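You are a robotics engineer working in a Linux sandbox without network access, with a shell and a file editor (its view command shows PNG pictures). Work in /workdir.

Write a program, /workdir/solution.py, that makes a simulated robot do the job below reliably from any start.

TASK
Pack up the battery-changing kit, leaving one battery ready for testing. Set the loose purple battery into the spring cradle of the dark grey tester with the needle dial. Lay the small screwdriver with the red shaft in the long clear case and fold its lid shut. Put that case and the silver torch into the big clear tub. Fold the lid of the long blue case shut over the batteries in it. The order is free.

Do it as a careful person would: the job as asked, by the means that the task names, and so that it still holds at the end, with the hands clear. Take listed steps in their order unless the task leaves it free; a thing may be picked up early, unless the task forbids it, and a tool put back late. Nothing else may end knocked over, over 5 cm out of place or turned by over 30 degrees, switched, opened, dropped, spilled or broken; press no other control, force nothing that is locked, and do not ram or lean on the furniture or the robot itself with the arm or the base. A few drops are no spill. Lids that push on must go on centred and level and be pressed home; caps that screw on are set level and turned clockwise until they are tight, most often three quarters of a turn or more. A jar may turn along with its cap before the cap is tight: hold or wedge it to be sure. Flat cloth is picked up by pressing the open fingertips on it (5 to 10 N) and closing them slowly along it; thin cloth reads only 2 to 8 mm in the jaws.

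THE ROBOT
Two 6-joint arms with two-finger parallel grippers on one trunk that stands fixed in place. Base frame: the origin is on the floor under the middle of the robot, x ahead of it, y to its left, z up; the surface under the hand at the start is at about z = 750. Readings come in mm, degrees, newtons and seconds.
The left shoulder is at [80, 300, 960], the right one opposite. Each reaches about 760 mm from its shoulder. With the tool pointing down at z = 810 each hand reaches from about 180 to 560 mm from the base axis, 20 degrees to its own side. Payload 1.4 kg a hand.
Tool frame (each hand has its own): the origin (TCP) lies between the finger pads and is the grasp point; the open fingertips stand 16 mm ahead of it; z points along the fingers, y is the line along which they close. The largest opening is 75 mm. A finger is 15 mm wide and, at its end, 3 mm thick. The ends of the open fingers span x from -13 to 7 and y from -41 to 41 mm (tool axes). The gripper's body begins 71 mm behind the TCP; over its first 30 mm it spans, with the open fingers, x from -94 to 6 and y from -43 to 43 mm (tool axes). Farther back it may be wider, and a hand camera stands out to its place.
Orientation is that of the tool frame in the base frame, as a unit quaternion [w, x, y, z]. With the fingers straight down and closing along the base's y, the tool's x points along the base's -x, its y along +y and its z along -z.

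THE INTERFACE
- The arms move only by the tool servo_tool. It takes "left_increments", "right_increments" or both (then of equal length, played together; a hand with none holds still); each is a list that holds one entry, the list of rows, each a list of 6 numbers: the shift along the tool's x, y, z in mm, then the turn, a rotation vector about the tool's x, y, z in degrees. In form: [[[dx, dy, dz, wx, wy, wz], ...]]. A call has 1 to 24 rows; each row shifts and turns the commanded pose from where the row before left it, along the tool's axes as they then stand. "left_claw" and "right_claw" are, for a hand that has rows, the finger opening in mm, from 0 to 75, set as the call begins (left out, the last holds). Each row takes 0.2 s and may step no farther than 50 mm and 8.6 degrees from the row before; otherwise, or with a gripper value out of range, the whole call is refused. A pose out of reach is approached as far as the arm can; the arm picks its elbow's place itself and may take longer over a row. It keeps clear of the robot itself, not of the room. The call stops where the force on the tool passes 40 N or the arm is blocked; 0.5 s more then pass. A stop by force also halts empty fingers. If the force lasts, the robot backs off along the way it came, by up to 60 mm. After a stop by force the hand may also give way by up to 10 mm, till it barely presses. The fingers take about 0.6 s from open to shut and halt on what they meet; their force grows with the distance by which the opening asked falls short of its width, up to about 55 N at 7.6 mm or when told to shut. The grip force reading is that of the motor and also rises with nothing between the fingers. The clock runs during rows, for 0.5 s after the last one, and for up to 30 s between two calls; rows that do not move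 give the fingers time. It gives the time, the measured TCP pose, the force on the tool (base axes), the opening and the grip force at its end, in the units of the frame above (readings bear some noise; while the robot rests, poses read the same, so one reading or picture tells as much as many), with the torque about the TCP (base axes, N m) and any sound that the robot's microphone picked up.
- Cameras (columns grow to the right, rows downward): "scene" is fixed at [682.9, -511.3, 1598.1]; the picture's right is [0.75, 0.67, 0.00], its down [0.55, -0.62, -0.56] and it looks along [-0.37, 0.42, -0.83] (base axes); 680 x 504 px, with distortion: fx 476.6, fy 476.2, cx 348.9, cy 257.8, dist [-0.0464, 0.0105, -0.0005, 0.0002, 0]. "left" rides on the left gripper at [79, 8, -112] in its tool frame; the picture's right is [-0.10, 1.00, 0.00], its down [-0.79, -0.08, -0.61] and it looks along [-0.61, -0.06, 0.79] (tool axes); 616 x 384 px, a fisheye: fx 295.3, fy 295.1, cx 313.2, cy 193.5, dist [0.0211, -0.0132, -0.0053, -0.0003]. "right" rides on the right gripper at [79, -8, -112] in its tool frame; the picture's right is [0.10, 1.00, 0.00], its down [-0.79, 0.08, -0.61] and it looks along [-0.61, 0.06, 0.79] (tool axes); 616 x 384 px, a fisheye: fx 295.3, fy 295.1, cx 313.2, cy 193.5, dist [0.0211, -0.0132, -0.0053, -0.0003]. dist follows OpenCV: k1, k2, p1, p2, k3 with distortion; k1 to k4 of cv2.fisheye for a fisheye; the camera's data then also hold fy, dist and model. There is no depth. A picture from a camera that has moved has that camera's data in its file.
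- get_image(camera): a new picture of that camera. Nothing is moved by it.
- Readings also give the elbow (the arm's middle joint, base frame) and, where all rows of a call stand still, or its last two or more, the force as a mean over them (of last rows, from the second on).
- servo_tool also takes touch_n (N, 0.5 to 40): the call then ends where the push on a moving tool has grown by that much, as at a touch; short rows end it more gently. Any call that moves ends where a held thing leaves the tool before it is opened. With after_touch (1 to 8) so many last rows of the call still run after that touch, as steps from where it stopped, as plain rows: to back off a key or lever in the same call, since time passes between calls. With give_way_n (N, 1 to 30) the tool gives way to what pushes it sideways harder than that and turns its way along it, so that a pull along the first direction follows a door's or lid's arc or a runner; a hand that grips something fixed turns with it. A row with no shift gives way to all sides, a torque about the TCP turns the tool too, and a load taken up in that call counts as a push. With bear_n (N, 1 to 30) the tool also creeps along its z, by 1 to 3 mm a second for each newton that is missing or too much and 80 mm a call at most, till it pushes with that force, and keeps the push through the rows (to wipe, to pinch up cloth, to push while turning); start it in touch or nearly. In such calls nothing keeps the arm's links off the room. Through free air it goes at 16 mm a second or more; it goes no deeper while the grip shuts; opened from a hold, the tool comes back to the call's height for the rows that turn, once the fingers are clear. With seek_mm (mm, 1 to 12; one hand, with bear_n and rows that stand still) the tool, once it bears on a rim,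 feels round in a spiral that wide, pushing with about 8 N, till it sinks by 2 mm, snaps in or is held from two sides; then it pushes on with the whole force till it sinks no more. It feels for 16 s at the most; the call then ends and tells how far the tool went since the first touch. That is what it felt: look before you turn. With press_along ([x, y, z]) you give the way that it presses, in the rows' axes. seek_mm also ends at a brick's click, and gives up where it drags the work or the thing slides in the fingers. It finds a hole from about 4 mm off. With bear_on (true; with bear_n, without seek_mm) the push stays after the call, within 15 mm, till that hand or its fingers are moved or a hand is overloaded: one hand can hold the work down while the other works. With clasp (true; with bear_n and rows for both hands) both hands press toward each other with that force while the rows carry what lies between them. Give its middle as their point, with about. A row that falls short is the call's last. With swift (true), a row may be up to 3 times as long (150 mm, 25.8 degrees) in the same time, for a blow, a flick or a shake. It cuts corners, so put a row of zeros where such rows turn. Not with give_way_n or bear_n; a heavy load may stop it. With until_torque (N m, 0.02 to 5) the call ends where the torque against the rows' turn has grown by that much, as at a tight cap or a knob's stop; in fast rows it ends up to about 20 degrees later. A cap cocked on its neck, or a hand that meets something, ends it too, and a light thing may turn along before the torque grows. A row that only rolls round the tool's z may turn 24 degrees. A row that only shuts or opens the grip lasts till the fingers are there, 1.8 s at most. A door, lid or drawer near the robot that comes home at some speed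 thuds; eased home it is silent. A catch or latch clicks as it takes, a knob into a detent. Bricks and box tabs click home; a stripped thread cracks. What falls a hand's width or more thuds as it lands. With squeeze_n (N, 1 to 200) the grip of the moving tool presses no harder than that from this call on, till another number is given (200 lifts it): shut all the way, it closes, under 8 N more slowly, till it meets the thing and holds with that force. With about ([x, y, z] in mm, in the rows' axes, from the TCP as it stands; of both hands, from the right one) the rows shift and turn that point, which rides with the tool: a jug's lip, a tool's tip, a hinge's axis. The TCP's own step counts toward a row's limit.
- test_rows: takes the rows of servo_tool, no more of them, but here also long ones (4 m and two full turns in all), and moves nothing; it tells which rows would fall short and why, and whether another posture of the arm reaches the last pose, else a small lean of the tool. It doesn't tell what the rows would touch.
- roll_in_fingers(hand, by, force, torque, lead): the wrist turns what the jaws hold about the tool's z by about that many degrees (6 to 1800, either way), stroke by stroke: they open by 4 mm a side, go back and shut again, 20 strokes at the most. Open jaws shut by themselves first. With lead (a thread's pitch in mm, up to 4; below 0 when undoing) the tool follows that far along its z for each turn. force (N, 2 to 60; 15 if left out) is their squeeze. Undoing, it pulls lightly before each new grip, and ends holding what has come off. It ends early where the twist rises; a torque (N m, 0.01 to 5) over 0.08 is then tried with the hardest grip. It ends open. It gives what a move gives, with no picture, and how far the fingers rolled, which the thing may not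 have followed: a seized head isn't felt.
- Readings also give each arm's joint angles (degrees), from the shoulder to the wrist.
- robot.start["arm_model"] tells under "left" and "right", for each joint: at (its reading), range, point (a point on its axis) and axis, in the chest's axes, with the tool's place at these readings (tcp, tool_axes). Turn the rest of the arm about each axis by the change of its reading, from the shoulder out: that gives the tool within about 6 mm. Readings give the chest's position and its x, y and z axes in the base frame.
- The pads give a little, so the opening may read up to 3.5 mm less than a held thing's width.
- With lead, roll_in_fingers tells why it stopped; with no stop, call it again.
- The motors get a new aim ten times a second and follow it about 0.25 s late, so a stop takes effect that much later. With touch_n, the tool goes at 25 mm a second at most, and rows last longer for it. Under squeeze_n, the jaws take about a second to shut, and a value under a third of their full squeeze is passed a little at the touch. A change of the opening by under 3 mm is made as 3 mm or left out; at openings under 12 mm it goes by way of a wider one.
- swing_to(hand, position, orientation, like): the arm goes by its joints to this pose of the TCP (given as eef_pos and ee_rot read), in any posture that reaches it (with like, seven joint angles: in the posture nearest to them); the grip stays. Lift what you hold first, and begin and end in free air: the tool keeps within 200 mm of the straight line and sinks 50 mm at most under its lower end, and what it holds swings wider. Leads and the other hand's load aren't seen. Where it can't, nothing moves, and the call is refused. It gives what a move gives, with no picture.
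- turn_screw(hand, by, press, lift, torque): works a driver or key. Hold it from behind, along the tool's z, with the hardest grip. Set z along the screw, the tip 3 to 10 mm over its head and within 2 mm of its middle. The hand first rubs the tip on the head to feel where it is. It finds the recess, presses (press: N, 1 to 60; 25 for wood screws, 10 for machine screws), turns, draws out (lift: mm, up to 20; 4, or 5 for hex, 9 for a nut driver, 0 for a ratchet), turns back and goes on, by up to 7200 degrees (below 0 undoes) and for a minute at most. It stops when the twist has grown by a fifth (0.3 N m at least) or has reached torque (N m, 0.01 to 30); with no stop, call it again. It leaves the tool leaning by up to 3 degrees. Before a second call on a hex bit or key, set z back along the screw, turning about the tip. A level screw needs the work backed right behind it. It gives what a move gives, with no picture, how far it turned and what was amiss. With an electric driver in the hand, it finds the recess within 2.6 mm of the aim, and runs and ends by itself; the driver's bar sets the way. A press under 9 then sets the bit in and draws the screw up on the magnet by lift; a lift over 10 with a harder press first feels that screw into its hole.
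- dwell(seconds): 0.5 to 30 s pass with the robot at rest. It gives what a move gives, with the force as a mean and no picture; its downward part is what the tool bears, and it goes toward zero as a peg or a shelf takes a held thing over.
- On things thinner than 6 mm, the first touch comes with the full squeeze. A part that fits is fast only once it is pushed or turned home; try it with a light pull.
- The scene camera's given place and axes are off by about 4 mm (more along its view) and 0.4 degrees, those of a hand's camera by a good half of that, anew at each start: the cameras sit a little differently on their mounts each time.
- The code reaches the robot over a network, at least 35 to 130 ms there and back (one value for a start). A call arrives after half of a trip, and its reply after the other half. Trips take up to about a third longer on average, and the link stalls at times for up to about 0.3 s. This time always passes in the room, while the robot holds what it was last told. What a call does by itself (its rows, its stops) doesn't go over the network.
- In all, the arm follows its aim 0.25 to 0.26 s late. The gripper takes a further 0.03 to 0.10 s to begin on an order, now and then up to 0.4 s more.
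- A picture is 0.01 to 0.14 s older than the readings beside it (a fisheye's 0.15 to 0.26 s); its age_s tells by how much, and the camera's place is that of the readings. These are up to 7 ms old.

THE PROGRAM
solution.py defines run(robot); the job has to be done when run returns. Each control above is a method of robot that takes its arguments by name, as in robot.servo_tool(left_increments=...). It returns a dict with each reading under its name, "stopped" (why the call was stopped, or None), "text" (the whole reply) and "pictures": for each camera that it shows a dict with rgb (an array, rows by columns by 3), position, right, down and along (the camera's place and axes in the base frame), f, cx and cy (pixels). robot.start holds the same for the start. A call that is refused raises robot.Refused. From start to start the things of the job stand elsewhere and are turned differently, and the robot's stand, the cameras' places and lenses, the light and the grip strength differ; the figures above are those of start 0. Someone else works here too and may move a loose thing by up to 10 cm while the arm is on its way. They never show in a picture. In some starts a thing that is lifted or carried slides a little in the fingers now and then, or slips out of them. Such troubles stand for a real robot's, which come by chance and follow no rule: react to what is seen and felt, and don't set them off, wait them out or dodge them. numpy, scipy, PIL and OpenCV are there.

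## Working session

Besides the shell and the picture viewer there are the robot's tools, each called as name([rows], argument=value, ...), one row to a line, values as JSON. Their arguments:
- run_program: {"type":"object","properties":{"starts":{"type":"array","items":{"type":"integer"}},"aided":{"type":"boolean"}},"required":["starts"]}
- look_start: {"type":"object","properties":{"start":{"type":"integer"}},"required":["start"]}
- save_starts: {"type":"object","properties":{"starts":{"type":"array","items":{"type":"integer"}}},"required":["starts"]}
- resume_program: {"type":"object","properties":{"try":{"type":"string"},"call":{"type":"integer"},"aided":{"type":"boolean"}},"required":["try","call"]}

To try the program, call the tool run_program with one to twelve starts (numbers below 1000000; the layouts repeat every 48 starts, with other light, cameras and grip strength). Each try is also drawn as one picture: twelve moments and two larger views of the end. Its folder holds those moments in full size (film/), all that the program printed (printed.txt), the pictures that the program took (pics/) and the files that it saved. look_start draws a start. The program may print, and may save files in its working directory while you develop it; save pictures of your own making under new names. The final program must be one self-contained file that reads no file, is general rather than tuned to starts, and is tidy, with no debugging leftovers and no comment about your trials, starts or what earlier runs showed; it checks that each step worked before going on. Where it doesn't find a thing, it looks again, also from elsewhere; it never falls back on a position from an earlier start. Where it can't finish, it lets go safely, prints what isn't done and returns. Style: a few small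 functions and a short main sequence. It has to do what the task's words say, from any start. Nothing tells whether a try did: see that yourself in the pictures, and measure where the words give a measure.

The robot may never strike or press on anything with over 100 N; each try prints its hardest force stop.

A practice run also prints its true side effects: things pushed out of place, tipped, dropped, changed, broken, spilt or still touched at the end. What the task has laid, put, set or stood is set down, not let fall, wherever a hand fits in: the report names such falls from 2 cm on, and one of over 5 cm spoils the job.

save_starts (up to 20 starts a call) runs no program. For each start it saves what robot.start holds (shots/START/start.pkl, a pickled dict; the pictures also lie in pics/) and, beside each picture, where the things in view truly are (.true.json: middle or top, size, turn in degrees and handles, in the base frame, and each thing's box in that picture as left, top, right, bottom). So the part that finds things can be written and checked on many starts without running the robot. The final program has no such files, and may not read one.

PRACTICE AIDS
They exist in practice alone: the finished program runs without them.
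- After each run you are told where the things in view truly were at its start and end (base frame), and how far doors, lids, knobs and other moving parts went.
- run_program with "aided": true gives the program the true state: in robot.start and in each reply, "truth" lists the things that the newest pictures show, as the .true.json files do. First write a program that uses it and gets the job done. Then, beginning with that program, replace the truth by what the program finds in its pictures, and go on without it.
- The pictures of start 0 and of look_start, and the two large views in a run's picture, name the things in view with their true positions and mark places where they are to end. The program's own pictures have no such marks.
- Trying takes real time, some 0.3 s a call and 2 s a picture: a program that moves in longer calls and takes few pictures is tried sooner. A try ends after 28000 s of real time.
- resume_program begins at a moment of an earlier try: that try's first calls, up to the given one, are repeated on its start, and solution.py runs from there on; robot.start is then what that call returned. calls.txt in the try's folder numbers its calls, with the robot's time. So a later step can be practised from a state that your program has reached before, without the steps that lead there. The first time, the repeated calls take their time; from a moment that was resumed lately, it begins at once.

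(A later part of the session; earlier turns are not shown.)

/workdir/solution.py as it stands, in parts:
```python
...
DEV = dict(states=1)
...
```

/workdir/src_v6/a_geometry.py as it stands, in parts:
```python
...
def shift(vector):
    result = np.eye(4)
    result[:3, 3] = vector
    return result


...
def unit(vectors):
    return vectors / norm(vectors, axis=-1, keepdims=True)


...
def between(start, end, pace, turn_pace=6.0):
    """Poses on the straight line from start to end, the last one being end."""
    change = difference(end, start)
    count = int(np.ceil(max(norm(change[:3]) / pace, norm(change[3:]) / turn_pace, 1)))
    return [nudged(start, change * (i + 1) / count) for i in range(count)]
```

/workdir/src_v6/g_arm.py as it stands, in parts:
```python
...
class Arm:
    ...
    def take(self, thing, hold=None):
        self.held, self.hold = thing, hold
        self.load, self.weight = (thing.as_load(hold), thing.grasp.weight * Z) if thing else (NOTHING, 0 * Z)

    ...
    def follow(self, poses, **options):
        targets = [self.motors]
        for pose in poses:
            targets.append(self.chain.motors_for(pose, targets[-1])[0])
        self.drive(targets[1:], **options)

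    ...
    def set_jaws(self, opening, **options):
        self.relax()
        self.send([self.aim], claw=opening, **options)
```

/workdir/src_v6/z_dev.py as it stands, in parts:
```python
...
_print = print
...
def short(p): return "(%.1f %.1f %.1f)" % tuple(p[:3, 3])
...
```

```bash
cd /workdir && cat src/e_things.py src/f_finding.py src/z_dev.py; cat bl.sh lg.sh ctx.sh
```

```text
# ---------------------------------------------------------------- what the things look like

class Paint(NamedTuple):
    """A colour: its ranges of red, blue and light, and the mix of channels in which its rim shows."""
    low: tuple
    high: tuple
    contrast: tuple


WOOD = Paint((-0.16, -0.4, -1.3), (0.16, 0.12, 0.6), ())
CLEAR = Paint((-0.13, 0.12, -0.6), (0.0, 0.4, 0.7), (-3, -1, 4, 0, 0, 0))
BLUISH = Paint((-0.35, 0.15, -0.7), (-0.08, 0.55, 0.5), (-3, 0, 3, 0, 0, 0))
PAST_BLUISH = BLUISH._replace(contrast=(3, 0, -3, 0, 0, 0))
TEAL = Paint((-0.7, 0.25, -0.8), (-0.22, 0.7, 0.3), (-2, 0, 2, 0, 0, 0))
SILVER = Paint((-0.2, 0.24, -0.8), (-0.04, 0.48, 2), (0, 0, 0, -1.5, 1.5, 0))
PALE = SILVER._replace(contrast=(0, 1, 0, 0, 0, 0))
PURPLE = Paint((0.02, 0.45, -1.3), (0.5, 1.2, 0.4), (0, -1.5, 1.5, 0, 0, 0))
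WHITE = Paint((-0.25, 0.2, -0.2), (0.05, 0.5, 2), (0.3, 0.4, 0.3, 0, 0, 0))
RED = Paint((0.25, -0.15, -1.6), (2, 0.5, 0.2), (2, -2, 0, 0, 0, 0))
SLATE = Paint((-0.7, 0.3, -2.2), (-0.1, 1.0, -0.35), (-1, -0.5, 0.5, 0, 0, 0))
YELLOW = Paint((-0.1, -2, -0.8), (0.5, -0.3, 1), (1, 0.5, -1.5, 0, 0, 0))


def rod(*rings):
    """The rings of a round part along x, each given by its x, radius and height."""
    around = np.linspace(0, 2 * np.pi, 24, endpoint=False)
    return np.vstack([np.c_[x + 0 * around, r * np.cos(around), z + r * np.sin(around)] for x, r, z in rings])


def rod_bulk(*rings):
    """Points all over such a round part."""
    xs, radii, heights = np.transpose(rings)
    return rod(*((x, np.interp(x, xs, radii), np.interp(x, xs, heights)) for x in np.arange(xs[0], xs[-1] + 1, 6)))[::2]


def plate(xs, ys, z, corner=0.0):
    """The rim of a level rectangle with round corners."""
    around = np.radians(np.arange(7.5, 360, 15))
    x, y = np.cos(around), np.sin(around)
    return np.c_[np.where(x > 0, xs[1] - corner, xs[0] + corner) + corner * x,
                 np.where(y > 0, ys[1] - corner, ys[0] + corner) + corner * y, z + 0 * x]


class Kind(NamedTuple):
    """A kind of thing: convex parts with their paints, and points that fill it.

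    Its frame stands on the table under its middle, with x along its length.
    """
    parts: list
    bulk: np.ndarray
    symmetry: int = 360     # the turn after which it looks the same
    marks: list = None      # level patches of paint to spot it by, where its parts won't do
    sleeved: bool = False   # whether its parts are round bands whose paint leaves their ends bare


def hinge(width, height, angle):
    """The pose of a case's lid, turned open about the upper edge of its +y side."""
    return shift([0, width / 2, height]) @ turn(-angle * X) @ shift([0, -width / 2, -height])


def case_kind(paint, length, width, height, angle):
    xs, ys = np.array([-length, length]) / 2, np.array([-width, width]) / 2
    inset, lid = np.array([3, -3]), hinge(width, height, angle)
    tray = np.vstack([plate(xs + inset, ys + inset, 0, 4), plate(xs, ys, height, 6)])
    cover = apply(lid, np.vstack([plate(xs, ys, height, 6), plate(xs + inset / 2, ys + inset / 2, height + 7, 5)]))
    edge = apply(lid, lattice(xs + 2 * inset, [ys[0], ys[0] + 3], [height, height + 7]))
    parts = [(tray, paint), (cover, paint), (edge, paint)] if angle else [(np.vstack([tray, cover]), paint)]
    walls = block((xs[0], ys[0], 0), (xs[1], ys[1], height))
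    walls = walls[(abs(walls[:, 0]) > xs[1] - 1) | (abs(walls[:, 1]) > ys[1] - 1)]
    bulk = np.vstack([walls, apply(lid, block((xs[0], ys[0], height), (xs[1], ys[1], height + 7), 7))])
    return Kind(parts, bulk, 360 if angle else 180)


BATTERY = Kind([(rod((-24.5, 7, 7), (9.5, 7, 7)), PURPLE), (rod((9.5, 7, 7), (23, 7, 7)), PALE)],
               rod_bulk((-24, 7, 7), (24, 7, 7)), sleeved=True)
TESTER = Kind([(np.vstack([plate((-42.2, 36.4), (-13, 89.3), z, 2) for z in (0, 22.4)]), SLATE),
               (plate((-34.8, 29), (43, 81.7), 22.7), WHITE),
               (np.vstack([plate((-9.6, 3.6), (17.4, 30.6), z, 6.6) for z in (23, 27)]), YELLOW)],
              np.vstack([block((-43, 14, 0), (37, 90, 22.5)), block((-43, -14, 0), (-32, 14, 22.5)),
                         block((26, -14, 0), (37, 14, 24)), plate((-9.6, 3.6), (17.4, 30.6), 27, 6.6)]))
SCREWDRIVER = Kind([(rod((-64, 6, 6.5), (12, 6, 6.5)), CLEAR), (rod((13, 2.5, 6.5), (56, 2.3, 6.5)), RED)],
                   rod_bulk((-69, 6.5, 6.5), (12, 6.5, 6.5), (15, 3, 6.5), (69, 3, 6.5)))
TORCH = Kind([(rod((-81, 14, 14), (26, 15, 19.5)), SILVER),
              (rod((26, 15, 19.5), (44, 21, 20.5), (83, 21.7, 22)), SILVER)],
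             rod_bulk((-84, 14, 14), (26, 15, 19.5), (44, 21, 21), (84, 22, 22)))
TUB = Kind([(np.vstack([rounded_square(136.6, 90.5), rounded_square(136.2, 102.6), rounded_square(111.5, 7.4)]), BLUISH),
            (rounded_square(123.2, 102.7), PAST_BLUISH)],
           np.vstack([rounded_square(103 + 0.18 * z, z, 150) for z in range(8, 117, 6)] +
                     [rounded_square(half, z, 150) for half, z in ((136, 91), (136, 97), (136, 103), (130, 109), (128, 116))]),
           180, [(rounded_square(half, z, stretch=1), BLUISH) for half, z in ((110, 6), (135, 100))])
CLEAR_SIZE, BLUE_SIZE = (212, 68, 19), (200, 74, 20)
CLEAR_OPEN, CLEAR_SHUT = (case_kind(CLEAR, *CLEAR_SIZE, angle) for angle in (95, 0))
BLUE_OPEN, BLUE_SHUT = (case_kind(TEAL, *BLUE_SIZE, angle) for angle in (90, 0))
# ---------------------------------------------------------------- finding things

FLAT = np.eye(6)[[0, 1, 5]]         # the freedoms of a thing that lies on a known floor
LOOSE = np.eye(6)[[0, 1, 2, 4, 5]]  # those of one that may lie at any height and tilt


class Sighting(NamedTuple):
    """A fitted pose and the share of the visible outline that agrees with it, less if little is visible."""
    pose: np.ndarray
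    agreement: float


def sleeve_rim(eye, corners):
    """Points that go round the side which a round band along x turns to the eye."""
    middle, (length, _, width) = corners.mean(0), np.ptp(corners, axis=0)
    toward = (eye - middle)[1:]
    around = np.radians(heading(toward)) + np.arccos(min(width / 2 / norm(toward), 0.9)) * np.linspace(-1, 1, 13)
    arc = middle + width / 2 * np.c_[0 * around, np.cos(around), np.sin(around)]
    return np.vstack([arc + length / 2 * X, arc[::-1] - length / 2 * X])


def outline(view, pose, corners, sleeved, count=64):
    """Points, in the thing's frame, that go round a part as the view sees it."""
    eye = apply(inv(pose), view.pose[:3, 3])
    corners = sleeve_rim(eye, corners) if sleeved else corners
    rays = corners - eye
    along = unit(rays.mean(0))
    flat = 1000 * rays @ np.linalg.svd(along[None])[2][1:].T / (rays @ along)[:, None]
    order = np.arange(len(flat)) if sleeved else cv2.convexHull(np.float32(flat), returnPoints=False).ravel()
    order = np.append(order, order[0])
    length = np.r_[0, np.cumsum(norm(np.diff(flat[order], axis=0), axis=1))]
    stations = np.linspace(0, length[-1], count, endpoint=False)
    return np.transpose([np.interp(stations, length, column) for column in corners[order].T])


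def edge_offsets(view, pose, points, paint, freedoms, reach):
    """For the visible points of an outline: how far out the picture's edge lies (pixels, nan
    where there is none), and how the point moves outward with each freedom of the pose."""
    pixels, *moved = view.project(np.array([apply(pose @ step_pose(step), points) for step in [np.zeros(6), *freedoms]]))
    normals = (np.roll(pixels, 1, 0) - np.roll(pixels, -1, 0))[:, ::-1] * [1, -1]
    normals *= np.sign(np.sum(normals * (pixels - pixels.mean(0)))) / (norm(normals, axis=1, keepdims=True) + 1e-9)
    steps = np.arange(-reach - 1.5, reach + 1.6, 0.5)
    lines = pixels[:, None] + steps[:, None] * normals[:, None]
    beside = normals[:, None, ::-1] * [1, -1]
    values = view.channels(np.array([lines - beside, lines, lines + beside])).mean(0) @ paint.contrast
    falls = sum(values[:, i:i - 6] - values[:, 6 - i:len(steps) - i] for i in (0, 1, 2)) / 2.5
    clear = view.shows(lines)
    falls *= clear[:, :-6] & clear[:, 6:]
    best = 1 + np.argmax((np.minimum(falls, 0.3 + falls / 4) * (1 - (steps[3:-3] / reach) ** 2 / 2))[:, 1:-1], 1)
    before, peak, after = (falls[np.arange(len(best)), best + i] for i in (-1, 0, 1))
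    offsets = np.where(peak > 0.12, steps[best + 3] + np.clip(peak_offset(before, peak, after), -1, 1) / 2, np.nan)
    seen = clear[:, abs(steps) < 2.6].all(1)
    return offsets[seen], np.sum((np.array(moved) - pixels) * normals, 2).T[seen]


def fit_outline(kind, pose, views, freedoms=FLAT, reaches=(8, 5, 3, 3)):
    """Moves the pose till the parts' outlines lie on the pictures' edges."""
    for reach in reaches:
        found = [edge_offsets(view, pose, outline(view, pose, corners, kind.sleeved), paint, freedoms, reach)
                 for view in views for corners, paint in kind.parts]
        offsets, slopes = (np.concatenate(column) for column in zip(*found))
        good, change = np.isfinite(offsets), np.zeros(len(freedoms))
        for tolerance in np.geomspace(reach, reach / 4, 5):
            weighted = slopes[good].T / (1 + ((offsets[good] - slopes[good] @ change) / tolerance) ** 2) ** 2
            change = np.linalg.solve(weighted @ slopes[good] + 0.1 * np.eye(len(change)), weighted @ offsets[good])
        pose = pose @ step_pose(change @ freedoms)
    agreeing = np.sum(abs(offsets - slopes @ change) < 1.5)
    return Sighting(pose, agreeing / max(len(offsets), 0.65 * 64 * len(kind.parts)))


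def paint_map(views, paint, cells):
    """For each point, the share of the views in which it shows the paint."""
    hits, looks = 0, 0.3
    for view in views:
        painted = cv2.inRange(view.tints, paint.low, paint.high) / np.float32(255)
        both = sample(np.dstack([painted * view.clear, view.clear]), view.project(cells))
        hits, looks = hits + both[..., 0], looks + both[..., 1]
    return hits / looks


def stencil(corners, yaw, cell):
    """A filter that answers to a part's footprint with nothing of its paint round it."""
    gap = 1 + int(np.ptp(corners[:, 2]) / 6 / cell)
    half = int(norm(corners[:, :2], axis=1).max() / cell) + 2 * gap + 4
    footprint = apply(turn(yaw * Z), corners)[:, 1::-1] / cell + half
    inside = cv2.fillConvexPoly(np.zeros((2 * half + 1,) * 2, np.float32),
                                cv2.convexHull(np.int32(footprint * 16)), 1, shift=4)
    ring = cv2.dilate(inside, np.ones((4 * gap + 5,) * 2)) - cv2.dilate(inside, np.ones((2 * gap + 1,) * 2))
    return inside / inside.sum() - ring / ring.sum()


def likely_poses(kind, views, area, base, count=6, cell=3.0):
    """The poses at which the parts' paints stand out best."""
    xs, ys = (np.arange(low, high, cell) for low, high in zip(*area))
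    yaws = np.arange(0, kind.symmetry, 6)
    scores = np.zeros((len(yaws), len(xs), len(ys)), np.float32)
    for corners, paint in kind.marks or kind.parts:
        shown = paint_map(views, paint, lattice(xs, ys, [base + corners[:, 2].mean()]).reshape(len(xs), -1, 3))
        scores += [cv2.filter2D(shown, -1, stencil(corners, yaw, cell), borderType=cv2.BORDER_REPLICATE) for yaw in yaws]
    span = int(np.ptp(kind.bulk[:, 1]) / 4 / cell) + 2
    for _ in range(count):
        k, i, j = np.unravel_index(scores.argmax(), scores.shape)
        if scores[k, i, j] > 0.15 * len(kind.parts):
            yield shift([xs[i], ys[j], base]) @ turn(yaws[k] * Z)
        scores[np.arange(k - 4, k + 5) % len(yaws), max(i - span, 0):i + span + 1, max(j - span, 0):j + span + 1] = 0


def search(kind, views, area, base, hints=(), freedoms=FLAT):
    """The best sighting of a kind of thing that lies at one of the hinted poses or else within the area."""
    best = Sighting(np.eye(4), 0)
    for pose in itertools.chain(hints, likely_poses(kind, views, area, base)):
        nearest = sorted(views, key=lambda view: (not view.shows(view.project(pose[:3, 3])), norm(view.pose[:3, 3] - pose[:3, 3])))
        sighting = fit_outline(kind, pose, nearest[:4], freedoms)
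        if sighting.agreement > best.agreement + (0.1 if hints and best.agreement else 0):
            best = sighting
        if hints and best.agreement > 0.88:
            break
    if hints:
        turns = round(heading((inv(best.pose) @ hints[0])[:3, 0]) / kind.symmetry)
        best = best._replace(pose=best.pose @ turn(turns * kind.symmetry * Z))
    return best


def gleams(view, pose):
    """Whether the gleam along the torch's barrel shows, which it does even where its outline is lost against the tub."""
    strips = lattice(np.arange(-70, 80, 4), [-3, 0, 3, -19, 19], [30]).reshape(-1, 5, 3) - np.outer([0, 0, 0, 15, 15], Z)
    for y in range(-16, 17, 2):
        pixels = view.project(apply(pose, strips + y * Y))
        shine = (view.channels(pixels) @ [0, 0, 0, 2, 0, 1])[view.shows(pixels).all(1)]
        if len(shine) > 12 and np.median(shine[:, :3].mean(1) - shine[:, 3:].max(1)) > 0.2:
            return True
    return False


def work_area(views):
    """The part of the table in which things may lie, from its near edge on."""
    xs = np.arange(150, 400, 3.0)
    wood = paint_map(views, WOOD, lattice(xs, np.arange(-500, 500, 10), [TABLE]).reshape(len(xs), -1, 3)).mean(1)
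    edge = xs[np.argmax(wood > 0.5 * wood.max())]
    return (edge, -720), (edge + 600, 620)
# ---- dev hooks
import pickle, time, traceback, os
np.set_printoptions(precision=1, suppress=True, linewidth=220)
LOG, SHOTS, CALLS = open("log.txt", "w"), [], [0]
_print = print
def say(*a): _print(*a, file=LOG, flush=True)
def print(*a): _print(*a); say("!!", *a)
def short(p): return "(%.1f %.1f %.1f)" % tuple(p[:3, 3])
class Spy:
    def __init__(s, robot): s.r, s.start, s.Refused, s.truth, s.t = robot, robot.start, robot.Refused, None, 0
    def __getattr__(s, n):
        def f(**k):
            r = getattr(s.r, n)(**k); CALLS[0] += 1; s.truth = r.get("truth", s.truth); s.t = r.get("t", s.t); return r
        return f
def wrap(owner, name, after):
    d = owner if isinstance(owner, dict) else None
    old = d[name] if d is not None else getattr(owner, name)
    def new(*a, **k):
        t = time.process_time(); r = old(*a, **k); after(r, time.process_time() - t, *a, **k); return r
    new.__name__ = name
    if d is not None: d[name] = new
    else: setattr(owner, name, new)
def watch(truth):
    return ["%s %s" % (t["name"][:9], "%s y%s ft%s" % (t["centre"], t["yaw"], t["foot_top_z"]) if "foot_top_z" in t else t["now"] if "now" in t else "%s y%s" % (t.get("top"), t.get("yaw")))
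            for t in truth or [] if t["name"] in DEV.get("watch", [])]
LAST = {}
def changes(truth):
    out = []
    for i, t in enumerate(truth or []):
        if t["name"] == "new battery" or "duster" in t["name"]: continue
        now = (t["now"],) if "now" in t else (*t.get("centre", t.get("top")), t.get("yaw", 0))
        key = t["name"], "now" in t, "centre" in t
        if key == ("clear case", False, False): continue
        if key in LAST and np.abs(np.subtract(now, LAST[key])).max() > (0.25 if "now" in t else 1.1):
            out.append("%s>%s%s" % (t["name"].replace("doubtful ", "").replace("small ", "").replace("clear plastic ", "").replace("clear case", "case").replace(" cradle", "")[:12], ",".join("%g" % a for a in now), "/%g" % np.ptp(t["foot_top_z"]) if "foot_top_z" in t else ""))
        elif key in LAST: continue
        LAST[key] = now
    return out
TRUE = {"screwdriver": ("small screwdriver", 7), "torch": ("torch", 22), "battery": ("doubtful battery", 7), "clear case": ("clear case", 9.5)}
def in_hand(s, truth):
    if not s.held: return []
    name, z = TRUE[s.held.name]
    t = [t for t in truth or [] if t["name"] == name and "centre" in t]
    if not t: return []
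    mine = s.pose @ s.hold @ shift((z - s.held.grasp.height) * Z); t = t[0]
    return ["inhand %s yaw %.0f span %.0f/%.0f" % (apply(inv(mine), t["centre"]), (t["yaw"] - heading(mine[:3, 0]) + 90) % 180 - 90, np.ptp(t["foot_top_z"]), np.ptp(apply(mine, s.held.kind.bulk)[:, 2]))]
_note = Arm.note
def note(s, reply):
    _note(s, reply)
    if hasattr(s, "aim"):
        extra = [l for l in reply["text"].splitlines() if not l.startswith(("left_", "right_", "t:", "chest", "truth")) and l.strip() and "joints allow" not in l]
        extra += changes(reply.get("truth")) + in_hand(s, reply.get("truth"))
        p = s.pose
        say("  #%d t%.1f %s" % (CALLS[0], reply["t"], s.side[0]), short(p), "z", p[:3, 2] * 100, "F", np.array(reply[s.side + "_contact_force"]), "gap", s.gap, reply[s.side + "_gripper_force"], " | ".join(extra)[:300])
Arm.note = note
wrap(Arm, "press", lambda r, t, s, goal, force: say("   pressed", force, difference(s.pose, goal)))
wrap(Arm, "settle", lambda r, t, s, goal, **k: say("   settled", difference(s.pose, goal), "lag", (s.aim - s.motors).round(2)))
def _shot(v, t, b, arm=None):
    SHOTS.append(dict(view=v, call=CALLS[0], side=arm and arm.side, truth=b.robot.truth, gap=arm and arm.gap, held=arm and arm.held and arm.held.name, hold=arm and arm.hold,
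                      things={x.name: x.pose for x in b.things}))
    for old in SHOTS[:-1]: freeze(old, keep=True)
def freeze(d, keep=False):
    v = d.get("view")
    if v is not None:
        d.update(lens=v.lens, pose=v.pose, links=v.links, own=v.own_error, errors=v.chain and v.chain.errors.copy())
        if not keep or v.grain is not None or len(SHOTS) > 12: d.pop("view")
wrap(Bench, "picture", _shot)
wrap(Bench, "overlook", lambda v, t, b: say("   scene %d" % (len(SHOTS) - 1)))
wrap(Bench, "look", lambda v, t, b, arm=None: say("   look %d (#%d) own" % (len(SHOTS) - 1, CALLS[0]), v.own_error.round(2).tolist(), "matches", sum(len(m) for k, m in b.calibration.matches.items() if v in k), "%.1fs" % t, *changes(b.robot.truth)))
wrap(globals(), "search", lambda r, t, kind, views, area, base, hints=(), freedoms=None: say("   search", [n for n, k in globals().items() if k is kind][:1], short(r.pose), "yaw %.1f agree %.2f" % (heading(r.pose[:3, 0]), r.agreement), "moved", difference(r.pose, hints[0])[[0, 1, 5]] if len(hints) else "", "%.1fs" % t))
def _true_off(b):
    T={t["name"]:t for t in b.robot.truth or []}
    if "doubtful battery" not in T or "tester cradle" not in T: return ""
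    c=T["tester cradle"]; t=T["doubtful battery"]
    return "TRUE %s yaw %g span %g" % (apply(inv(flat_pose(*c["top"][:2],c["yaw"])),t["centre"])-[0,0,17], t["yaw"]-c["yaw"], np.ptp(t["foot_top_z"]))
wrap(globals(), "inspect_cradle", lambda r, t, b: say("   OFF", *off_seat(b), _true_off(b), "drift", b.tester.drift))
wrap(globals(), "meet_plate", lambda r, t, b, *a: say("   PLATE grip", short(inv(r)), "was", short(inv(a[1])), _true_off(b)))
wrap(globals(), "let_go", lambda r, t, arm, base: base > TABLE + 9 and say("   LET GO", _true_off(arm)))
def _route(r): return "NONE" if not r else "cost %.1f" % r.cost + ("" if r.goal is None else " goal " + short(r.goal) + " x %s z %s" % (r.goal[:3, 0] * 100, r.goal[:3, 2] * 100))
_approach = approach
def approach(bench, arm, thing, route, *a, **k):
    say(" approach", arm.side, thing and thing.name, "holding", arm.held and arm.held.name, _route(route)); return _approach(bench, arm, thing, route, *a, **k)
def save_state(bench, name):
    robot = bench.robot; C = bench.calibration
    ix = {v: i for i, v in enumerate(C.views)}
    state = dict(call=CALLS[0], chains=[vars(a.chain) for a in bench.arms],
                 arms=[dict(aim=a.aim, way_out=a.way_out, held=a.held and a.held.name, hold=a.hold) for a in bench.arms],
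                 views=[(v.lens, v.chain and C.chains.index(v.chain), v.links, v.own_error, v.pose, np.packbits(v.clear > 0)) for v in C.views], n=len(C.survey),
                 matches={(ix[a], ix[b]): m for (a, b), m in C.matches.items()}, area=bench.area, drift={t.name: t.drift for t in bench.things}, contents=[t.name for t in bench.tub.contents], at_work=bench.at_work and bench.at_work.side,
                 things={t.name: (t.pose, t.known, [n for n, k in globals().items() if k is t.kind][0]) for t in bench.things})
    pickle.dump(state, open("state_%s.pkl" % name, "wb")); say("== state", name, "at call", CALLS[0])
def load_state(robot, path):
    st = pickle.load(open(path, "rb")); CALLS[0] = st["call"]
    bench = Bench.__new__(Bench); _init = Chain.__init__
    chains = dict(zip(("left", "right"), st["chains"]))
    Chain.__init__ = lambda s, start, side: vars(s).update(chains[side])
    bench.__init__(robot); Chain.__init__ = _init
    bench.things = [t for t in bench.things if t.name in st["things"]]
    for t in bench.things: t.pose, t.known, k = st["things"][t.name]; t.kind = globals()[k]; t.known = bool(t.known)
    for a, d in zip(bench.arms, st["arms"]):
        a.aim, a.way_out = d["aim"], d["way_out"]; a.take(next((t for t in bench.things if t.name == d["held"]), None), d["hold"])
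    C = bench.calibration = Calibration.__new__(Calibration); C.chains = [a.chain for a in bench.arms]; C.views = []
    for lens, c, links, own, pose, clear in st["views"]:
        v = View(lens); v.chain, v.links, v.own_error, v.pose = None if c is None else C.chains[c], links, own, pose
        v.clear = np.uint8(np.unpackbits(clear)[:v.red.size].reshape(v.red.shape)); map_grain(v); C.views.append(v)
    C.survey = C.views[:st["n"]]; C.matches = {(C.views[i], C.views[j]): m for (i, j), m in st["matches"].items()}
    for t in bench.things: t.drift = st.get("drift", {}).get(t.name, t.drift)
    bench.tub.contents = [t for t in bench.things if t.name in st.get("contents", [])]
    bench.area = st["area"]; bench.at_work = next((a for a in bench.arms if a.side == st["at_work"]), None)
    return bench
_attempt = attempt
def attempt(bench, step, *a, **k):
    if DEV.get("states") and bench.calibration: save_state(bench, step.__name__)
    say("==", step.__name__, "t", bench.robot.t, "call", CALLS[0]); return _attempt(bench, step, *a, **k)
_run = run
def run(robot):
    robot = Spy(robot)
    try:
        if DEV.get("steps"):
            if DEV.get("resume"): bench = load_state(robot, DEV["resume"])
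            else: bench = Bench(robot); bench.survey()
            for name in DEV["steps"]: attempt(bench, globals()[name], DEV.get("tries", 2))
        else: _run(robot)
    except Exception: print(traceback.format_exc())
    finally:
        for d in SHOTS: freeze(d)
        pickle.dump((robot.start, SHOTS), open("shots.pkl", "wb")); say("end t", robot.t, "cpu", time.process_time(), "MB", __import__("resource").getrusage(0).ru_maxrss // 1024)
# battery insertion part of a log
awk '/approach .* tester holding battery/{f=1} /^== stow/{if(f)exit} f{print}' runs/$1/log.txt | sed -n "${2:-1},${3:-999}p" | grep -v -E "scene|TUB|look [0-9]" | sed -E -e 's/ \| battery test>[^|]*//; s/\.0\b//g; s/ +/ /g; s/\[ /[/g; s/ lag \[[^]]*\]//; s/ own \[[^]]*\]//; s/ [0-9.]+s$//; s/\. / /g; s/\.\]/]/g; s/ t[0-9.]+ [lr] / /; s/ z \[[^]]*\] F/ F/; s/ yaw (-?[0-9]+) span [0-9]+\/[0-9]+//; s/tester sprin/spr/; s/battery>/B>/; s/tester>/T>/; s/,760,/,/' | cut -c1-${W:-170}
# compact log view: lg.sh run from to
sed -n "${2:-1},${3:-9999}p" runs/$1/log.txt | sed -E -e 's/tester cr/T/g; s/\.0\b//g; s/ +/ /g; s/\[ /[/g; s/ lag \[[^]]*\]//; s/ own \[[^]]*\]//; s/ [0-9.]+s$//; s/\. / /g; s/\.\]/]/g' | cut -c1-${W:-210}
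# context round the troubles of a run: ctx.sh run before after [max]
grep -n -B${2:-6} -A${3:-3} -m${4:-9} '^!!' runs/$1/log.txt | sed -E -e 's/tester cr/T/g; s/\.0\b//g; s/ +/ /g; s/\[ /[/g; s/ lag \[[^]]*\]//; s/ own \[[^]]*\]//; s/ [0-9.]+s$//; s/\. / /g; s/\.\]/]/g; s/ z \[[^]]*\] F/ F/; s/^[0-9]+[-:]//' | grep -v "^ scene" | cut -c1-${W:-230}
```

```bash
cd /workdir && ls runs | tail -20 && for s in 32 27; do echo "=== $s"; bash bl.sh 022_start$s 1 60 | head -48; done
```

```text
018_start9
019_start17
019_start22
019_start23
019_start29
019_start4
019_start42
020_start42
021_start18
021_start19
021_start21
021_start24
021_start25
021_start26
022_start27
022_start28
022_start30
022_start31
022_start32
022_start33
=== 32
 approach left tester holding battery cost 2.9 goal (546.9 98.3 790.1) x [25.5 96.7 2 ] z [61.9 -14.8 -77.1]
 #95 (360.7 192.2 904) F [-0.3 0.6 -2.7] gap 12.9 27.9 B>377,191,893,-2/15 | inhand [2.3 -0.8 0.5]
 #96 (527.1 104.7 915) F [-4.4 2.4 0.4] gap 12.9 28 B>535,89,902,-90/34 | inhand [4.9 0.8 0.6]
 #97 (526.9 104.9 915.1) F [4.3 -2.6 -0.8] gap 12.9 27.1 inhand [5.2 1 0.5]
 search ['TESTER'] (554 81.6 750) yaw -90.2 agree 0.92 moved [-0.5 -1.1 -0 ]
 #100 (525 101.6 813.7) F [0.3 0.3 2 ] gap 12.9 27.2 B>533,87,800,-91/35 | inhand [4.1 0.4 -0.3]
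 search ['TESTER'] (554 81.8 750) yaw -90.7 agree 0.90 moved [0 0.2 -0.5]
 settled [-1.3 -1.2 -0.7 0.1 0.3 0.4]
 #103 (544.8 97.1 796.5) F [-7.1 3.1 2.4] gap 12.9 26.9 B>552,82,783,-91/34 | inhand [4.4 0.1 0.3]
 #104 (547.2 97.9 797.6) F [-1.8 1.7 0.6] gap 12.9 27.6 B>555,82,784,-91/34 | inhand [5.2 0.5 0.1]
 settled [0.6 0.5 0.5 -0 -0.3 -0.1]
 #105 (547.2 98.7 789.1) F [-3.4 3 1.9] gap 12.9 27.5 B>555,84,775,-91/35 | inhand [4.2 -0.1 -0.4]
 settled [0.7 1.2 -1.1 0.1 -0 0.3]
 #106 (547.1 90.2 789.4) F [-2.9 3.5 1.3] gap 12.9 27.7 B>555,75,776,-91/35 | T>554,75,-87| inhand [4.5 0.5 0.1]
 search ['TESTER'] (553.8 75.8 750) yaw -87.7 agree 0.81 moved [-0.2 -6.1 3 ]
 #108 (544.9 87.8 790.7) F [-4.1 2.7 2 ] gap 12.9 27.2 B>554,74,777,-88/34 | inhand [3.6 0.7 -0.8]
 search ['TESTER'] (553.7 75.1 750) yaw -87.3 agree 0.83 moved [-0.2 -0.7 0.4]
 #110 (544.6 87.8 791.4) F [-4.4 2.9 1.2] gap 12.9 28 inhand [4.6 0.4 0.4]
 search ['TESTER'] (553.8 75.1 750) yaw -87.4 agree 0.76 moved [0.1 -0 -0.1]
 #112 (544.7 86.3 790.3) F [0 0.6 2.5] gap 12.9 27.8 B>553,71,777,-88/34 | T>554,72,-85 | tub>561,-132,808,-82/116| inhand [4.9 0.5 0.5]
 search ['TESTER'] (553.7 73.2 750) yaw -86.3 agree 0.85 moved [-0 -1.9 1.2]
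 PLATE grip (-10.6 -4.7 22.2) was (-6.8 -4.7 20.7) TRUE [0.9 -1.1 10 ] yaw -3 span 34
 #114 (543.9 81.8 777.7) F [3.5 -2.5 0.5] gap 12.9 27.8 B>554,65,769,-87/24 | T>554,65,-85 | tub>562,-135,808,-82/116 | spr>3.5| inhand [3.9 2.1 -0.1]
 #115 (544.9 82 778.6) F [-3.3 1 0.2] gap 12.9 27.8 
 #116 (546.3 81.2 780.1) F [-0.6 -0.4 0.3] gap 18.9 0 
 LET GO TRUE [0.1 1 2 ] yaw -3 span 23
 #117 (525.1 104.5 911) F [-4.8 3.5 -2.2] gap 18.9 0.1 B>516,76,772,-80/25 | T>513,76,-81 | spr>1.8
 #118 (423.8 127.9 911.1) F [-0.3 0.5 0.3] gap 75 0.1 
 #119 (425.1 137 910.2) F [2.6 -1.7 -0.1] gap 75 0.1 
 #121 (545.5 84 908) F [-5.4 2.1 -0.8] gap 75 0.1 
 search ['TESTER'] (513.6 76 750) yaw -81 agree 0.88 moved [-40.2 2.9 5.3]
 search ['BATTERY'] (516.5 75.3 766.1) yaw -80.5 agree 0.84 moved [-35.6 6.4 6.5]
 OFF [0.4 2.5 2.5] [-0.1 3 9.4] TRUE [0.5 3 5 ] yaw 1 span 25 drift [-0.8 -9.6 0 ]
!! load_battery: the battery does not sit in the cradle
 approach left battery holding None cost 11.8 goal (513.3 70 785.6) x [-1.7 87.9 -47.6] z [39.6 -43.2 -81 ]
 #123 (485.4 99.1 910.2) F [3.1 -1.2 1.2] gap 75 0 
 #124 (486.5 99.1 909.8) F [4.3 -1.4 0.2] gap 75 0 
 #125 (485.9 99.4 909.5) F [3.1 -1.1 1.7] gap 75 0.1 
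 search ['BATTERY'] (516.5 76.3 765.9) yaw -80.5 agree 0.82 moved [0 1 -0]
 #128 (485.8 99.4 909.6) F [2.3 -0.6 0.3] gap 75 0 
 #129 (485.8 99.4 909.6) F [-1.5 0.5 0 ] gap 27.5 0.1 
 #130 (499.6 84.1 810.7) F [0 1.4 2.1] gap 24.5 0.1 
 search ['BATTERY'] (516.5 76.6 765.9) yaw -80.6 agree 0.79 moved [0 0.3 -0.1]
 settled [-0.6 -1.6 -0.2 0.2 0.2 0.3]
 #133 (512.2 71.3 784.4) F [-3.4 2.5 1.4] gap 24.5 0.1 
 #134 (514.8 69.6 786.3) F [1.8 -1.4 0.5] gap 24.5 0 
=== 27
 approach left tester holding battery cost 2.9 goal (540.5 47.3 790.9) x [13.1 97.7 16.8] z [65.7 4.1 -75.3]
 #102 (511 211.6 902.7) F [-5.4 1.6 -3.4] gap 13 30.8 B>514,222,890,97/16 | inhand [-2.3 -4.4 0.6]
 #103 (513.6 76.1 908.8) F [7.2 -6.5 -0.4] gap 13 31 B>532,66,897,-71/24 | inhand [4.4 5.1 -3.5]
 #104 (518.7 45.8 914.4) F [3.8 -2.9 -1.6] gap 13 30.6 B>533,33,901,-90/34 | inhand [4 5 -2.9]
 #105 (518.5 46 913.3) F [0.1 0.2 1 ] gap 13 30.5 inhand [3.9 5.9 -2.2]
 search ['TESTER'] (549.4 33.4 750) yaw -90 agree 0.96 moved [0.1 -0.5 0.2]
 #108 (518.4 45.3 814) F [0.4 0 1.6] gap 13 30.6 B>533,33,801,-90/34 | inhand [3.4 5.3 -2.9]
 search ['TESTER'] (549.7 33.6 750) yaw -90.3 agree 0.95 moved [0.3 0.1 -0.3]
 settled [-0.4 -1.5 -0.5 -0.2 0.6 0.2]
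 #111 (540.4 46.9 797.3) F [-4.6 2.5 0.9] gap 13 30.3 B>554,34,784,-90/34 | inhand [4.1 4.4 -2.4]
 settled [-0.5 -0 -0.5 -0.1 0.2 -0 ]
 #112 (540.9 47 791.6) F [-1 -0.9 3.2] gap 13 31 B>555,34,779,-90/34 | inhand [4 5.1 -2.2]
 settled [0 0.1 0.7 -0.2 -0.1 -0 ]
 #113 (539.7 40.3 787.4) F [-3.6 3.1 1.6] gap 13 31.4 B>554,28,774,-90/35 | T>554,29,-89| inhand [3.6 4.9 -2.9]
 search ['TESTER'] (549.6 31.1 750) yaw -89.1 agree 0.97 moved [-0.1 -2.4 1.2]
 PLATE grip (-8.4 -4.7 20.5) was (-8.4 -4.7 20.5) TRUE [1 -0 7] yaw -1 span 35
 #115 (539.3 30.6 776.9) F [2.9 -1.7 3.3] gap 13 30.6 B>555,18,768,-90/22 | T>554,18,-86 | spr>3.5| inhand [0.9 6.6 -3.1]
 #116 (540.3 31 778.7) F [-0.6 -0.2 0.3] gap 13 30.5 
 #117 (541.5 29.7 780.4) F [-2.2 2.9 2 ] gap 19 0.1 B>555,16,769,-91/21 | T>553,16,-88
 LET GO TRUE [0.1 2 2 ] yaw -3 span 21
 #118 (519.2 46.1 914) F [3.8 -3.8 -2.5] gap 19 0 B>523,22,769,-82/20 | T>521,21,-83 | spr>2.8
 #119 (187.4 598.3 929) F [2.5 6.5 0.6] gap 19 0 
 #120 (178.7 597.2 929.4) F [1.9 2.3 -0.1] gap 19 0 
 #121 (394.5 -62.7 906.4) F [1 0.9 -0.2] gap 75 0.1 
 #122 (394.5 -62.7 906.4) F [0.8 0.8 -0.6] gap 75 0 
 #124 (501.6 13.4 906.2) F [-6 -5.9 -1.6] gap 75 0.2 
 search ['TESTER'] (516.3 22.5 750) yaw -83.1 agree 0.94 moved [-33.2 -8.6 6 ]
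 search ['BATTERY'] (519.3 23.3 762.3) yaw -82 agree 0.83 moved [-28.7 4.3 8 ]
 OFF [-0 2.2 1.9] [-0.1 3.2 4.7] TRUE [-0.7 2.1 2 ] yaw 1 span 20 drift [0.3 -2.8 0 ]
 approach right tester holding None cost 2.9 goal (509.5 21.7 786.9) x [11.9 -99.3 -0 ] z [32.3 3.9 -94.6]
 #126 (475.5 2.7 905) F [5.1 6 0.8] gap 75 0.1 
 #127 (474.9 2 903.4) F [-0.8 -1.2 -1.8] gap 75 0 
 search ['TESTER'] (516.3 22.9 750) yaw -83.3 agree 0.92 moved [-0.1 0.4 -0.2]
 #130 (475 2.2 903.3) F [-1.2 -1.1 -1.4] gap 8.6 0.1 
 #131 (499.9 22.1 818) F [3 2.5 0.4] gap 8.6 0.2 
 search ['TESTER'] (516.5 22.6 750) yaw -82.7 agree 0.91 moved [0.3 -0.3 0.6]
 settled [1.2 1.1 0.7 0.2 0.1 -0.7]
 #134 (508.2 16.6 795) F [-9.8 -8.7 0.7] gap 8.6 0.1 
 #135 (509.4 16.6 799.2) F [-5.8 -5.5 1.3] gap 8.6 0 
 settled [-0.4 -0.9 -0.4 0 0.3 -0 ]
 #136 (512.5 16.6 789.7) F [-10.4 -10.2 0.9] gap 8.6 0.1 
 #137 (509.9 19.5 782.1) F [2.5 2.9 8.4] gap 9 1 B>522,21,767,-83/18
 pressed [0.9 0.1 -8 ] [-1.8 1.8 -4.7 1 1.3 -0.5]
 #138 (512.5 19.8 787.3) F [6.9 6.2 0.1] gap 8.6 0 
 #139 (474.6 2.8 904.9) F [8 8 -0.6] gap 8.6 0.2 
 #140 (369.6 -73 911) F [4 2.6 -0.6] gap 75 0.1 
 #142 (475.6 2 908.2) F [-5.5 -4.5 -1.9] gap 75 0 
```

```bash
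cd /workdir && cat src/d_room.py | sed -n 1,75p
```

```text
# ---------------------------------------------------------------- shapes and room to move

DOWN = np.diag([-1.0, 1, -1, 1])
FREE_AIR = TABLE + 140
AMPLE = 16.0
NOTHING = np.zeros((0, 4))
FINGER = np.array([                 # sections along the tool's z: z, x from, x to, thickness
    (16, -5, 5, 3), (0, -21, 6, 5.5), (-20, -41, 7, 11), (-34, -60, 8, 16), (-43, -92, 9, 22), (-62, -92, 10, 22)])
FINGER_MARKS = np.array([[5.3, -39.3, 12.5], [5.3, 39.3, 12.5]])


def block(low, high, spacing=6.0):
    """Points that fill a box."""
    return lattice(*(np.linspace(a, b, int(np.ceil((b - a) / spacing)) + 1) for a, b in zip(low, high)))


def rounded_square(half, z, count=48, stretch=1.018):
    """A level ring that is a little longer along y than along x."""
    around = np.linspace(0, 2 * np.pi, count, endpoint=False)
    ring = np.c_[np.cos(around), np.sin(around), 0 * around]
    return half * ring / norm(ring, 3.4, axis=1, keepdims=True) * [1 / stretch, stretch, 0] + z * Z


def balls(points, radius=0.0):
    return np.c_[points, np.full(len(points), radius)]


def placed(pose, shape):
    return np.c_[apply(pose, shape[:, :3]), shape[:, 3]]


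@functools.lru_cache
def hand_shape(gap):
    """The hand as balls in the tool's frame: rows of x, y, z and radius."""
    pieces = [[[80, 0, -118, 22], [-44, 0, -105, 34], [-82, 0, -88, 22], [-44, 0, -165, 40], [-44, 0, -235, 48]],
              balls(block((0, 0, -118), (60, 0, -118), 15), 10), balls(lattice(range(-86, 1, 12), [-36, 36], [-72]), 9),
              balls(lattice([-86, -1], [-22, -7, 7, 22], [-72]), 9)]
    for z in (14.5, 8, 0, -10, -21, -34, -52):
        back, front, thickness = (np.interp(-z, -FINGER[:, 0], FINGER[:, i]) for i in (1, 2, 3))
        xs = np.linspace(back + thickness / 3, front - thickness / 3, int((front - back) / (thickness / 2 + 6)) + 2)
        pieces.append(balls(lattice(xs, [(gap + thickness) / 2, -(gap + thickness) / 2], [z]), thickness / 2))
    return np.vstack(pieces)


def lowest(poses, shape):
    return np.min(poses[..., 2, :3] @ shape[:, :3].T - shape[:, 3], -1) + poses[..., 2, 3]


def raised(poses, shape, floor):
    """The poses, lifted as far as it takes to keep the shape above a floor."""
    poses = np.array(poses)
    poses[..., 2, 3] += np.maximum(0, floor - lowest(poses, shape))
    return poses


def leaning(chain, position, yaw, lean):
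    """A pose with the fingers down, but leaning away from the arm's foot."""
    return shift(position) @ turn(lean * unit(np.cross(position - chain.points[0], Z))) @ turn(yaw * Z) @ DOWN


class Room:
    """What a hand has to keep clear of: a floor, the beam that bears the arms and the given points."""
    BEAM = np.vstack([block((160, -430, 796), (160, 430, 860)), block((60, -430, 860), (160, 430, 860), 8)])

    def __init__(self, clouds, floor=TABLE):
        self.tree, self.floor = cKDTree(np.vstack([self.BEAM, *clouds])), floor

    def clearance(self, poses, shape):
        """For each pose, how far the shape stays from everything."""
        poses = np.array(poses)
        points = shape[:, :3] @ poses[:, :3, :3].transpose(0, 2, 1) + poses[:, None, :3, 3]
        free = np.where(shape[:, 2] < -25, points[..., 2] - self.floor, np.inf)
        for part in (shape[:, 3] <= 11, shape[:, 3] > 11):
            nearest = self.tree.query(points[:, part], distance_upper_bound=AMPLE + shape[part, 3].max(initial=0))[0]
            free[:, part] = np.minimum(free[:, part], nearest)
```

```bash
cd /workdir; grep -n -B3 -A3 "way_out\[0\] = shift(32" src_v*/j_steps.py | grep -E "way_out|rolls" | head; grep -n "spots = Spots(\[(0, in_cradle" -A2 src_v*/j_steps.py | cut -c1-220; cat build.py
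```

```text
src_v4/j_steps.py:164:    arm.way_out[0] = shift(32 * unit(Z - arm.pose[:3, 2])) @ arm.pose
src_v5/j_steps.py:218:    arm.way_out[0] = shift(32 * unit(Z - arm.pose[:3, 2])) @ arm.pose
src_v6/j_steps.py:221:    arm.way_out[0] = shift(32 * unit(Z - arm.pose[:3, 2])) @ arm.pose
src_v2/j_steps.py:129:    spots = Spots([(0, in_cradle(tester, 19, 21, 18))], CRADLE_FLOOR, bench.room(battery), in_cradle(tester, 26, 19, 0))
src_v2/j_steps.py-130-    arm = take_up(bench, battery, spots)
src_v2/j_steps.py-131-    route = place_route(arm, battery, arm.hold, spots, np.inf)
--
src_v3/j_steps.py:129:    spots = Spots([(0, in_cradle(tester, 19, 21, 18))], CRADLE_FLOOR, bench.room(battery), in_cradle(tester, 26, 19, 0))
src_v3/j_steps.py-130-    arm = take_up(bench, battery, spots)
src_v3/j_steps.py-131-    route = place_route(arm, battery, arm.hold, spots, np.inf)
--
src_v4/j_steps.py:152:    spots = Spots([(0, in_cradle(tester, *entry))], CRADLE_FLOOR, bench.room(battery), in_cradle(tester, PLATE, SEAT + 2, 0))
src_v4/j_steps.py-153-    arm = take_up(bench, battery, spots)
src_v4/j_steps.py-154-    goal = approach(bench, arm, tester, place_route(arm, battery, arm.hold, spots, np.inf))
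--
src_v5/j_steps.py:204:    spots = Spots([(0, in_cradle(tester, *entry))], CRADLE_FLOOR, bench.room(battery),
src_v5/j_steps.py-205-                  in_cradle(tester, PLATE + 6, SEAT + 2, 3), ((0, 42), (2, 36)), station=-6)
src_v5/j_steps.py-206-    arm = take_up(bench, battery, spots)
--
src_v6/j_steps.py:207:    spots = Spots([(0, in_cradle(tester, *entry))], CRADLE_FLOOR, bench.room(battery),
src_v6/j_steps.py-208-                  in_cradle(tester, PLATE + 6, SEAT + 2, 3), ((0, 42), (2, 36)), station=-6)
src_v6/j_steps.py-209-    arm = take_up(bench, battery, spots)
import glob,sys
parts=[open(f).read().strip('\n') for f in sorted(glob.glob('/workdir/src/[a-y]_*.py'))]
s='\n\n\n'.join(parts)+'\n'
if sys.argv[1:]!=['final']:
    s+='\n\nDEV = %s\n'%(sys.argv[1] if sys.argv[1:] else '{}')+open('/workdir/src/z_dev.py').read()
    for f in sys.argv[2:]: s+='\n'+open(f).read()
open('/workdir/solution.py','w').write(s); compile(s,'solution.py','exec'); print(s.count('\n'),'lines')
```

```bash
cd /workdir && for r in runs/01[4-9]_* runs/02[0-2]_*; do [ -f $r/log.txt ] && awk -v r=$r '/approach .* tester holding battery/{split($0,a,"z \\["); z=a[2]} /LET GO/{lg=$0; getline; n=$0; sub(/.*gap [0-9.]+ [0-9.]+/,"",n); print r, "z[" z, lg, "->", n}' $r/log.txt; done | sed -E 's/runs\///; s/ +/ /g; s/LET GO TRUE//; s/battery test>[^|]*//; s/tester sprin/spr/' | cut -c1-170
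```

```text
017_start14 z[ 41.9 -45.6 -78.5]  [-1. 1. 4.] yaw 0 span 20 -> battery>604,58,771,-88/20 | 
017_start22 z[ 53.2 -11.9 -83.8]  [0. 2. 6.] yaw 0 span 24 -> 
017_start9 z[ 48.6 -28.9 -82.4]  [0.1 4. 5. ] yaw -9 span 31 -> 
018_start17 z[ 38.2 -27.3 -88.3]  [0. 1. 2.] yaw -2 span 19 -> battery>588,84,892,-90/32 | tester>587,86,885,-88 | 
018_start22 z[ 63.1 -15. -76.1]  [0. 0. 4.] yaw -2 span 20 -> battery>595,13,771,-92/20 | tester>594,13,760,-90 | spr>2.9 | 
018_start23 z[ 30.2 -8.2 -95. ]  [0.1 2. 0. ] yaw -1 span 17 -> battery>616,140,768,-89/16 | tester>615,140,760,-89 | 
018_start4 z[ 57.7 -31.6 -75.3]  [-0. -1. 5.] yaw -3 span 17 -> battery>643,-14,772,-91/24 | tester>641,-13,760,-92 | spr>1.9 | 
018_start5 z[ 53.1 -12.7 -83.8]  [0.1 2. 1. ] yaw 0 span 20 -> battery>635,304,767,-89/19 | tester>635,304,760,-89 | spr>2.8 | 
018_start9 z[ 16. -8.4 -98.3]  [-1.1 -4. 4. ] yaw 15 span 23 -> 
018_start9 z[ 49.1 -28.4 -82.4]  [-0. -0. 4.] yaw -2 span 20 -> spr>2.9
019_start17 z[ 54.4 -12.8 -82.9]  [0. 1. 2.] yaw -3 span 22 -> 
019_start22 z[ 62. -14.7 -77.1]  [0. 1. 2.] yaw -4 span 24 -> battery>600,10,769,-93/24 | tester>599,10,760,-89 | 
019_start23 z[ 58.8 -26.7 -76.3]  [-0.1 -2. 4. ] yaw -1 span 24 -> battery>620,126,771,-87/24 | tester>622,127,760,-86
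019_start29 z[ 61.9 -15. -77.1]  [0. 0. 3.] yaw -4 span 24 -> 
019_start4 z[ 56.6 -31.2 -76.3]  [0. 0. 3.] yaw -3 span 20 -> 
019_start42 z[ 49.4 -47.2 -73. ]  [0.1 1. 4. ] yaw -6 span 25 -> stops so far: 1, the hardest at 40 N
021_start18 z[ 62.1 -14. -77.1]  [0. 1. 2.] yaw -4 span 24 -> battery>602,32,769,-94/22 | tester>601,32,760,-89 | 
021_start19 z[ 56.6 -31.3 -76.3]  [0. 1. 3.] yaw -1 span 25 -> spr>3.3
021_start21 z[ 65.7 4.2 -75.3]  [-0.9 1.1 3. ] yaw -4 span 23 -> battery>553,73,770,-91/23 | tester>552,73,760,-87 | 
021_start24 z[ 56.6 -31.2 -76.3]  [0. 0. 3.] yaw -2 span 22 -> tester>603,36,760,-89 | spr>3.3 | 
021_start25 z[ 62. -14.4 -77.1]  [-0. -1. 4.] yaw -2 span 21 -> battery>597,36,770,-91/19 | tester>598,36,760,-89 | spr>3.1 | 
021_start26 z[ 62. -14.4 -77.1]  [ 0. -0. 3.] yaw -4 span 24 -> spr>3.3
022_start27 z[ 65.7 4.1 -75.3]  [0.1 2. 2. ] yaw -3 span 21 -> battery>523,22,769,-82/20 | tester>521,21,760,-83 | spr>2.8 | 
022_start28 z[ 61.8 -15.1 -77.1]  [0. 0. 2.] yaw -3 span 23 -> battery>601,103,769,-92/23 | tester>601,103,760,-89 | 
022_start30 z[ 62.1 -14.2 -77.1]  [ 0. -0. 2.] yaw -5 span 18 -> 
022_start31 z[ 62. -14.7 -77.1]  [0. 0. 4.] yaw -3 span 24 -> spr>3.3
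022_start32 z[ 61.9 -14.8 -77.1]  [0.1 1. 2. ] yaw -3 span 23 -> battery>516,76,772,-80/25 | tester>513,76,760,-81 | spr>1.8 | 
022_start32 z[ 63.8 16.1 -75.3]  [0.2 1. 3. ] yaw -4 span 23 -> stops so far: 1, the hardest at 40 N
022_start33 z[ 56.6 -31.2 -76.3]  [0.1 1. 6. ] yaw -1 span 31 -> 
022_start33 z[ 44. -51.9 -73.2]  [-0. 0. 3.] yaw -1 span 26 -> 
```

```bash
cd /workdir && cat > ex7.py <<'EOF'
def tell(arm, tag):
    T={t["name"]:t for t in arm.robot.truth or []}
    c=T.get("tester cradle",{}); b=T.get("doubtful battery",{}); t=T.get("battery tester",{})
    _print(tag, short(arm.pose), "gap", arm.gap, "T", c.get("top"), c.get("yaw"), "tilt", t.get("tilt"), "B", b.get("centre"), b.get("foot_top_z"))
def exp(bench):
    arm = bench.arms[0]; arm.aim = arm.motors; arm.take(None); arm.way_out=[]
    tell(arm, "start")
    arm.set_jaws(DEV.get("open", 19)); tell(arm, "open")
    p = arm.pose; f = p[:3, 2]
    d = unit(DEV["up"] * Z - f)
    for s in DEV["stations"]:
        arm.follow(between(arm.pose, shift(s * d) @ p, DEV.get("pace", 12))); tell(arm, s)
EOF
python3 build.py "dict(resume='/workdir/runs/022_start32/state_load_battery.pkl', steps=['exp'], up=1, stations=[4,8,12,16,24,32])" ex7.py; sed -n 113,118p runs/022_start32/calls.txt | cut -c1-200
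```

```text
1878 lines
113 157.1 s get_image
114 160.0 s servo_tool
115 160.9 s servo_tool
116 161.9 s servo_tool
117 164.2 s servo_tool
118 169.6 s servo_tool
```

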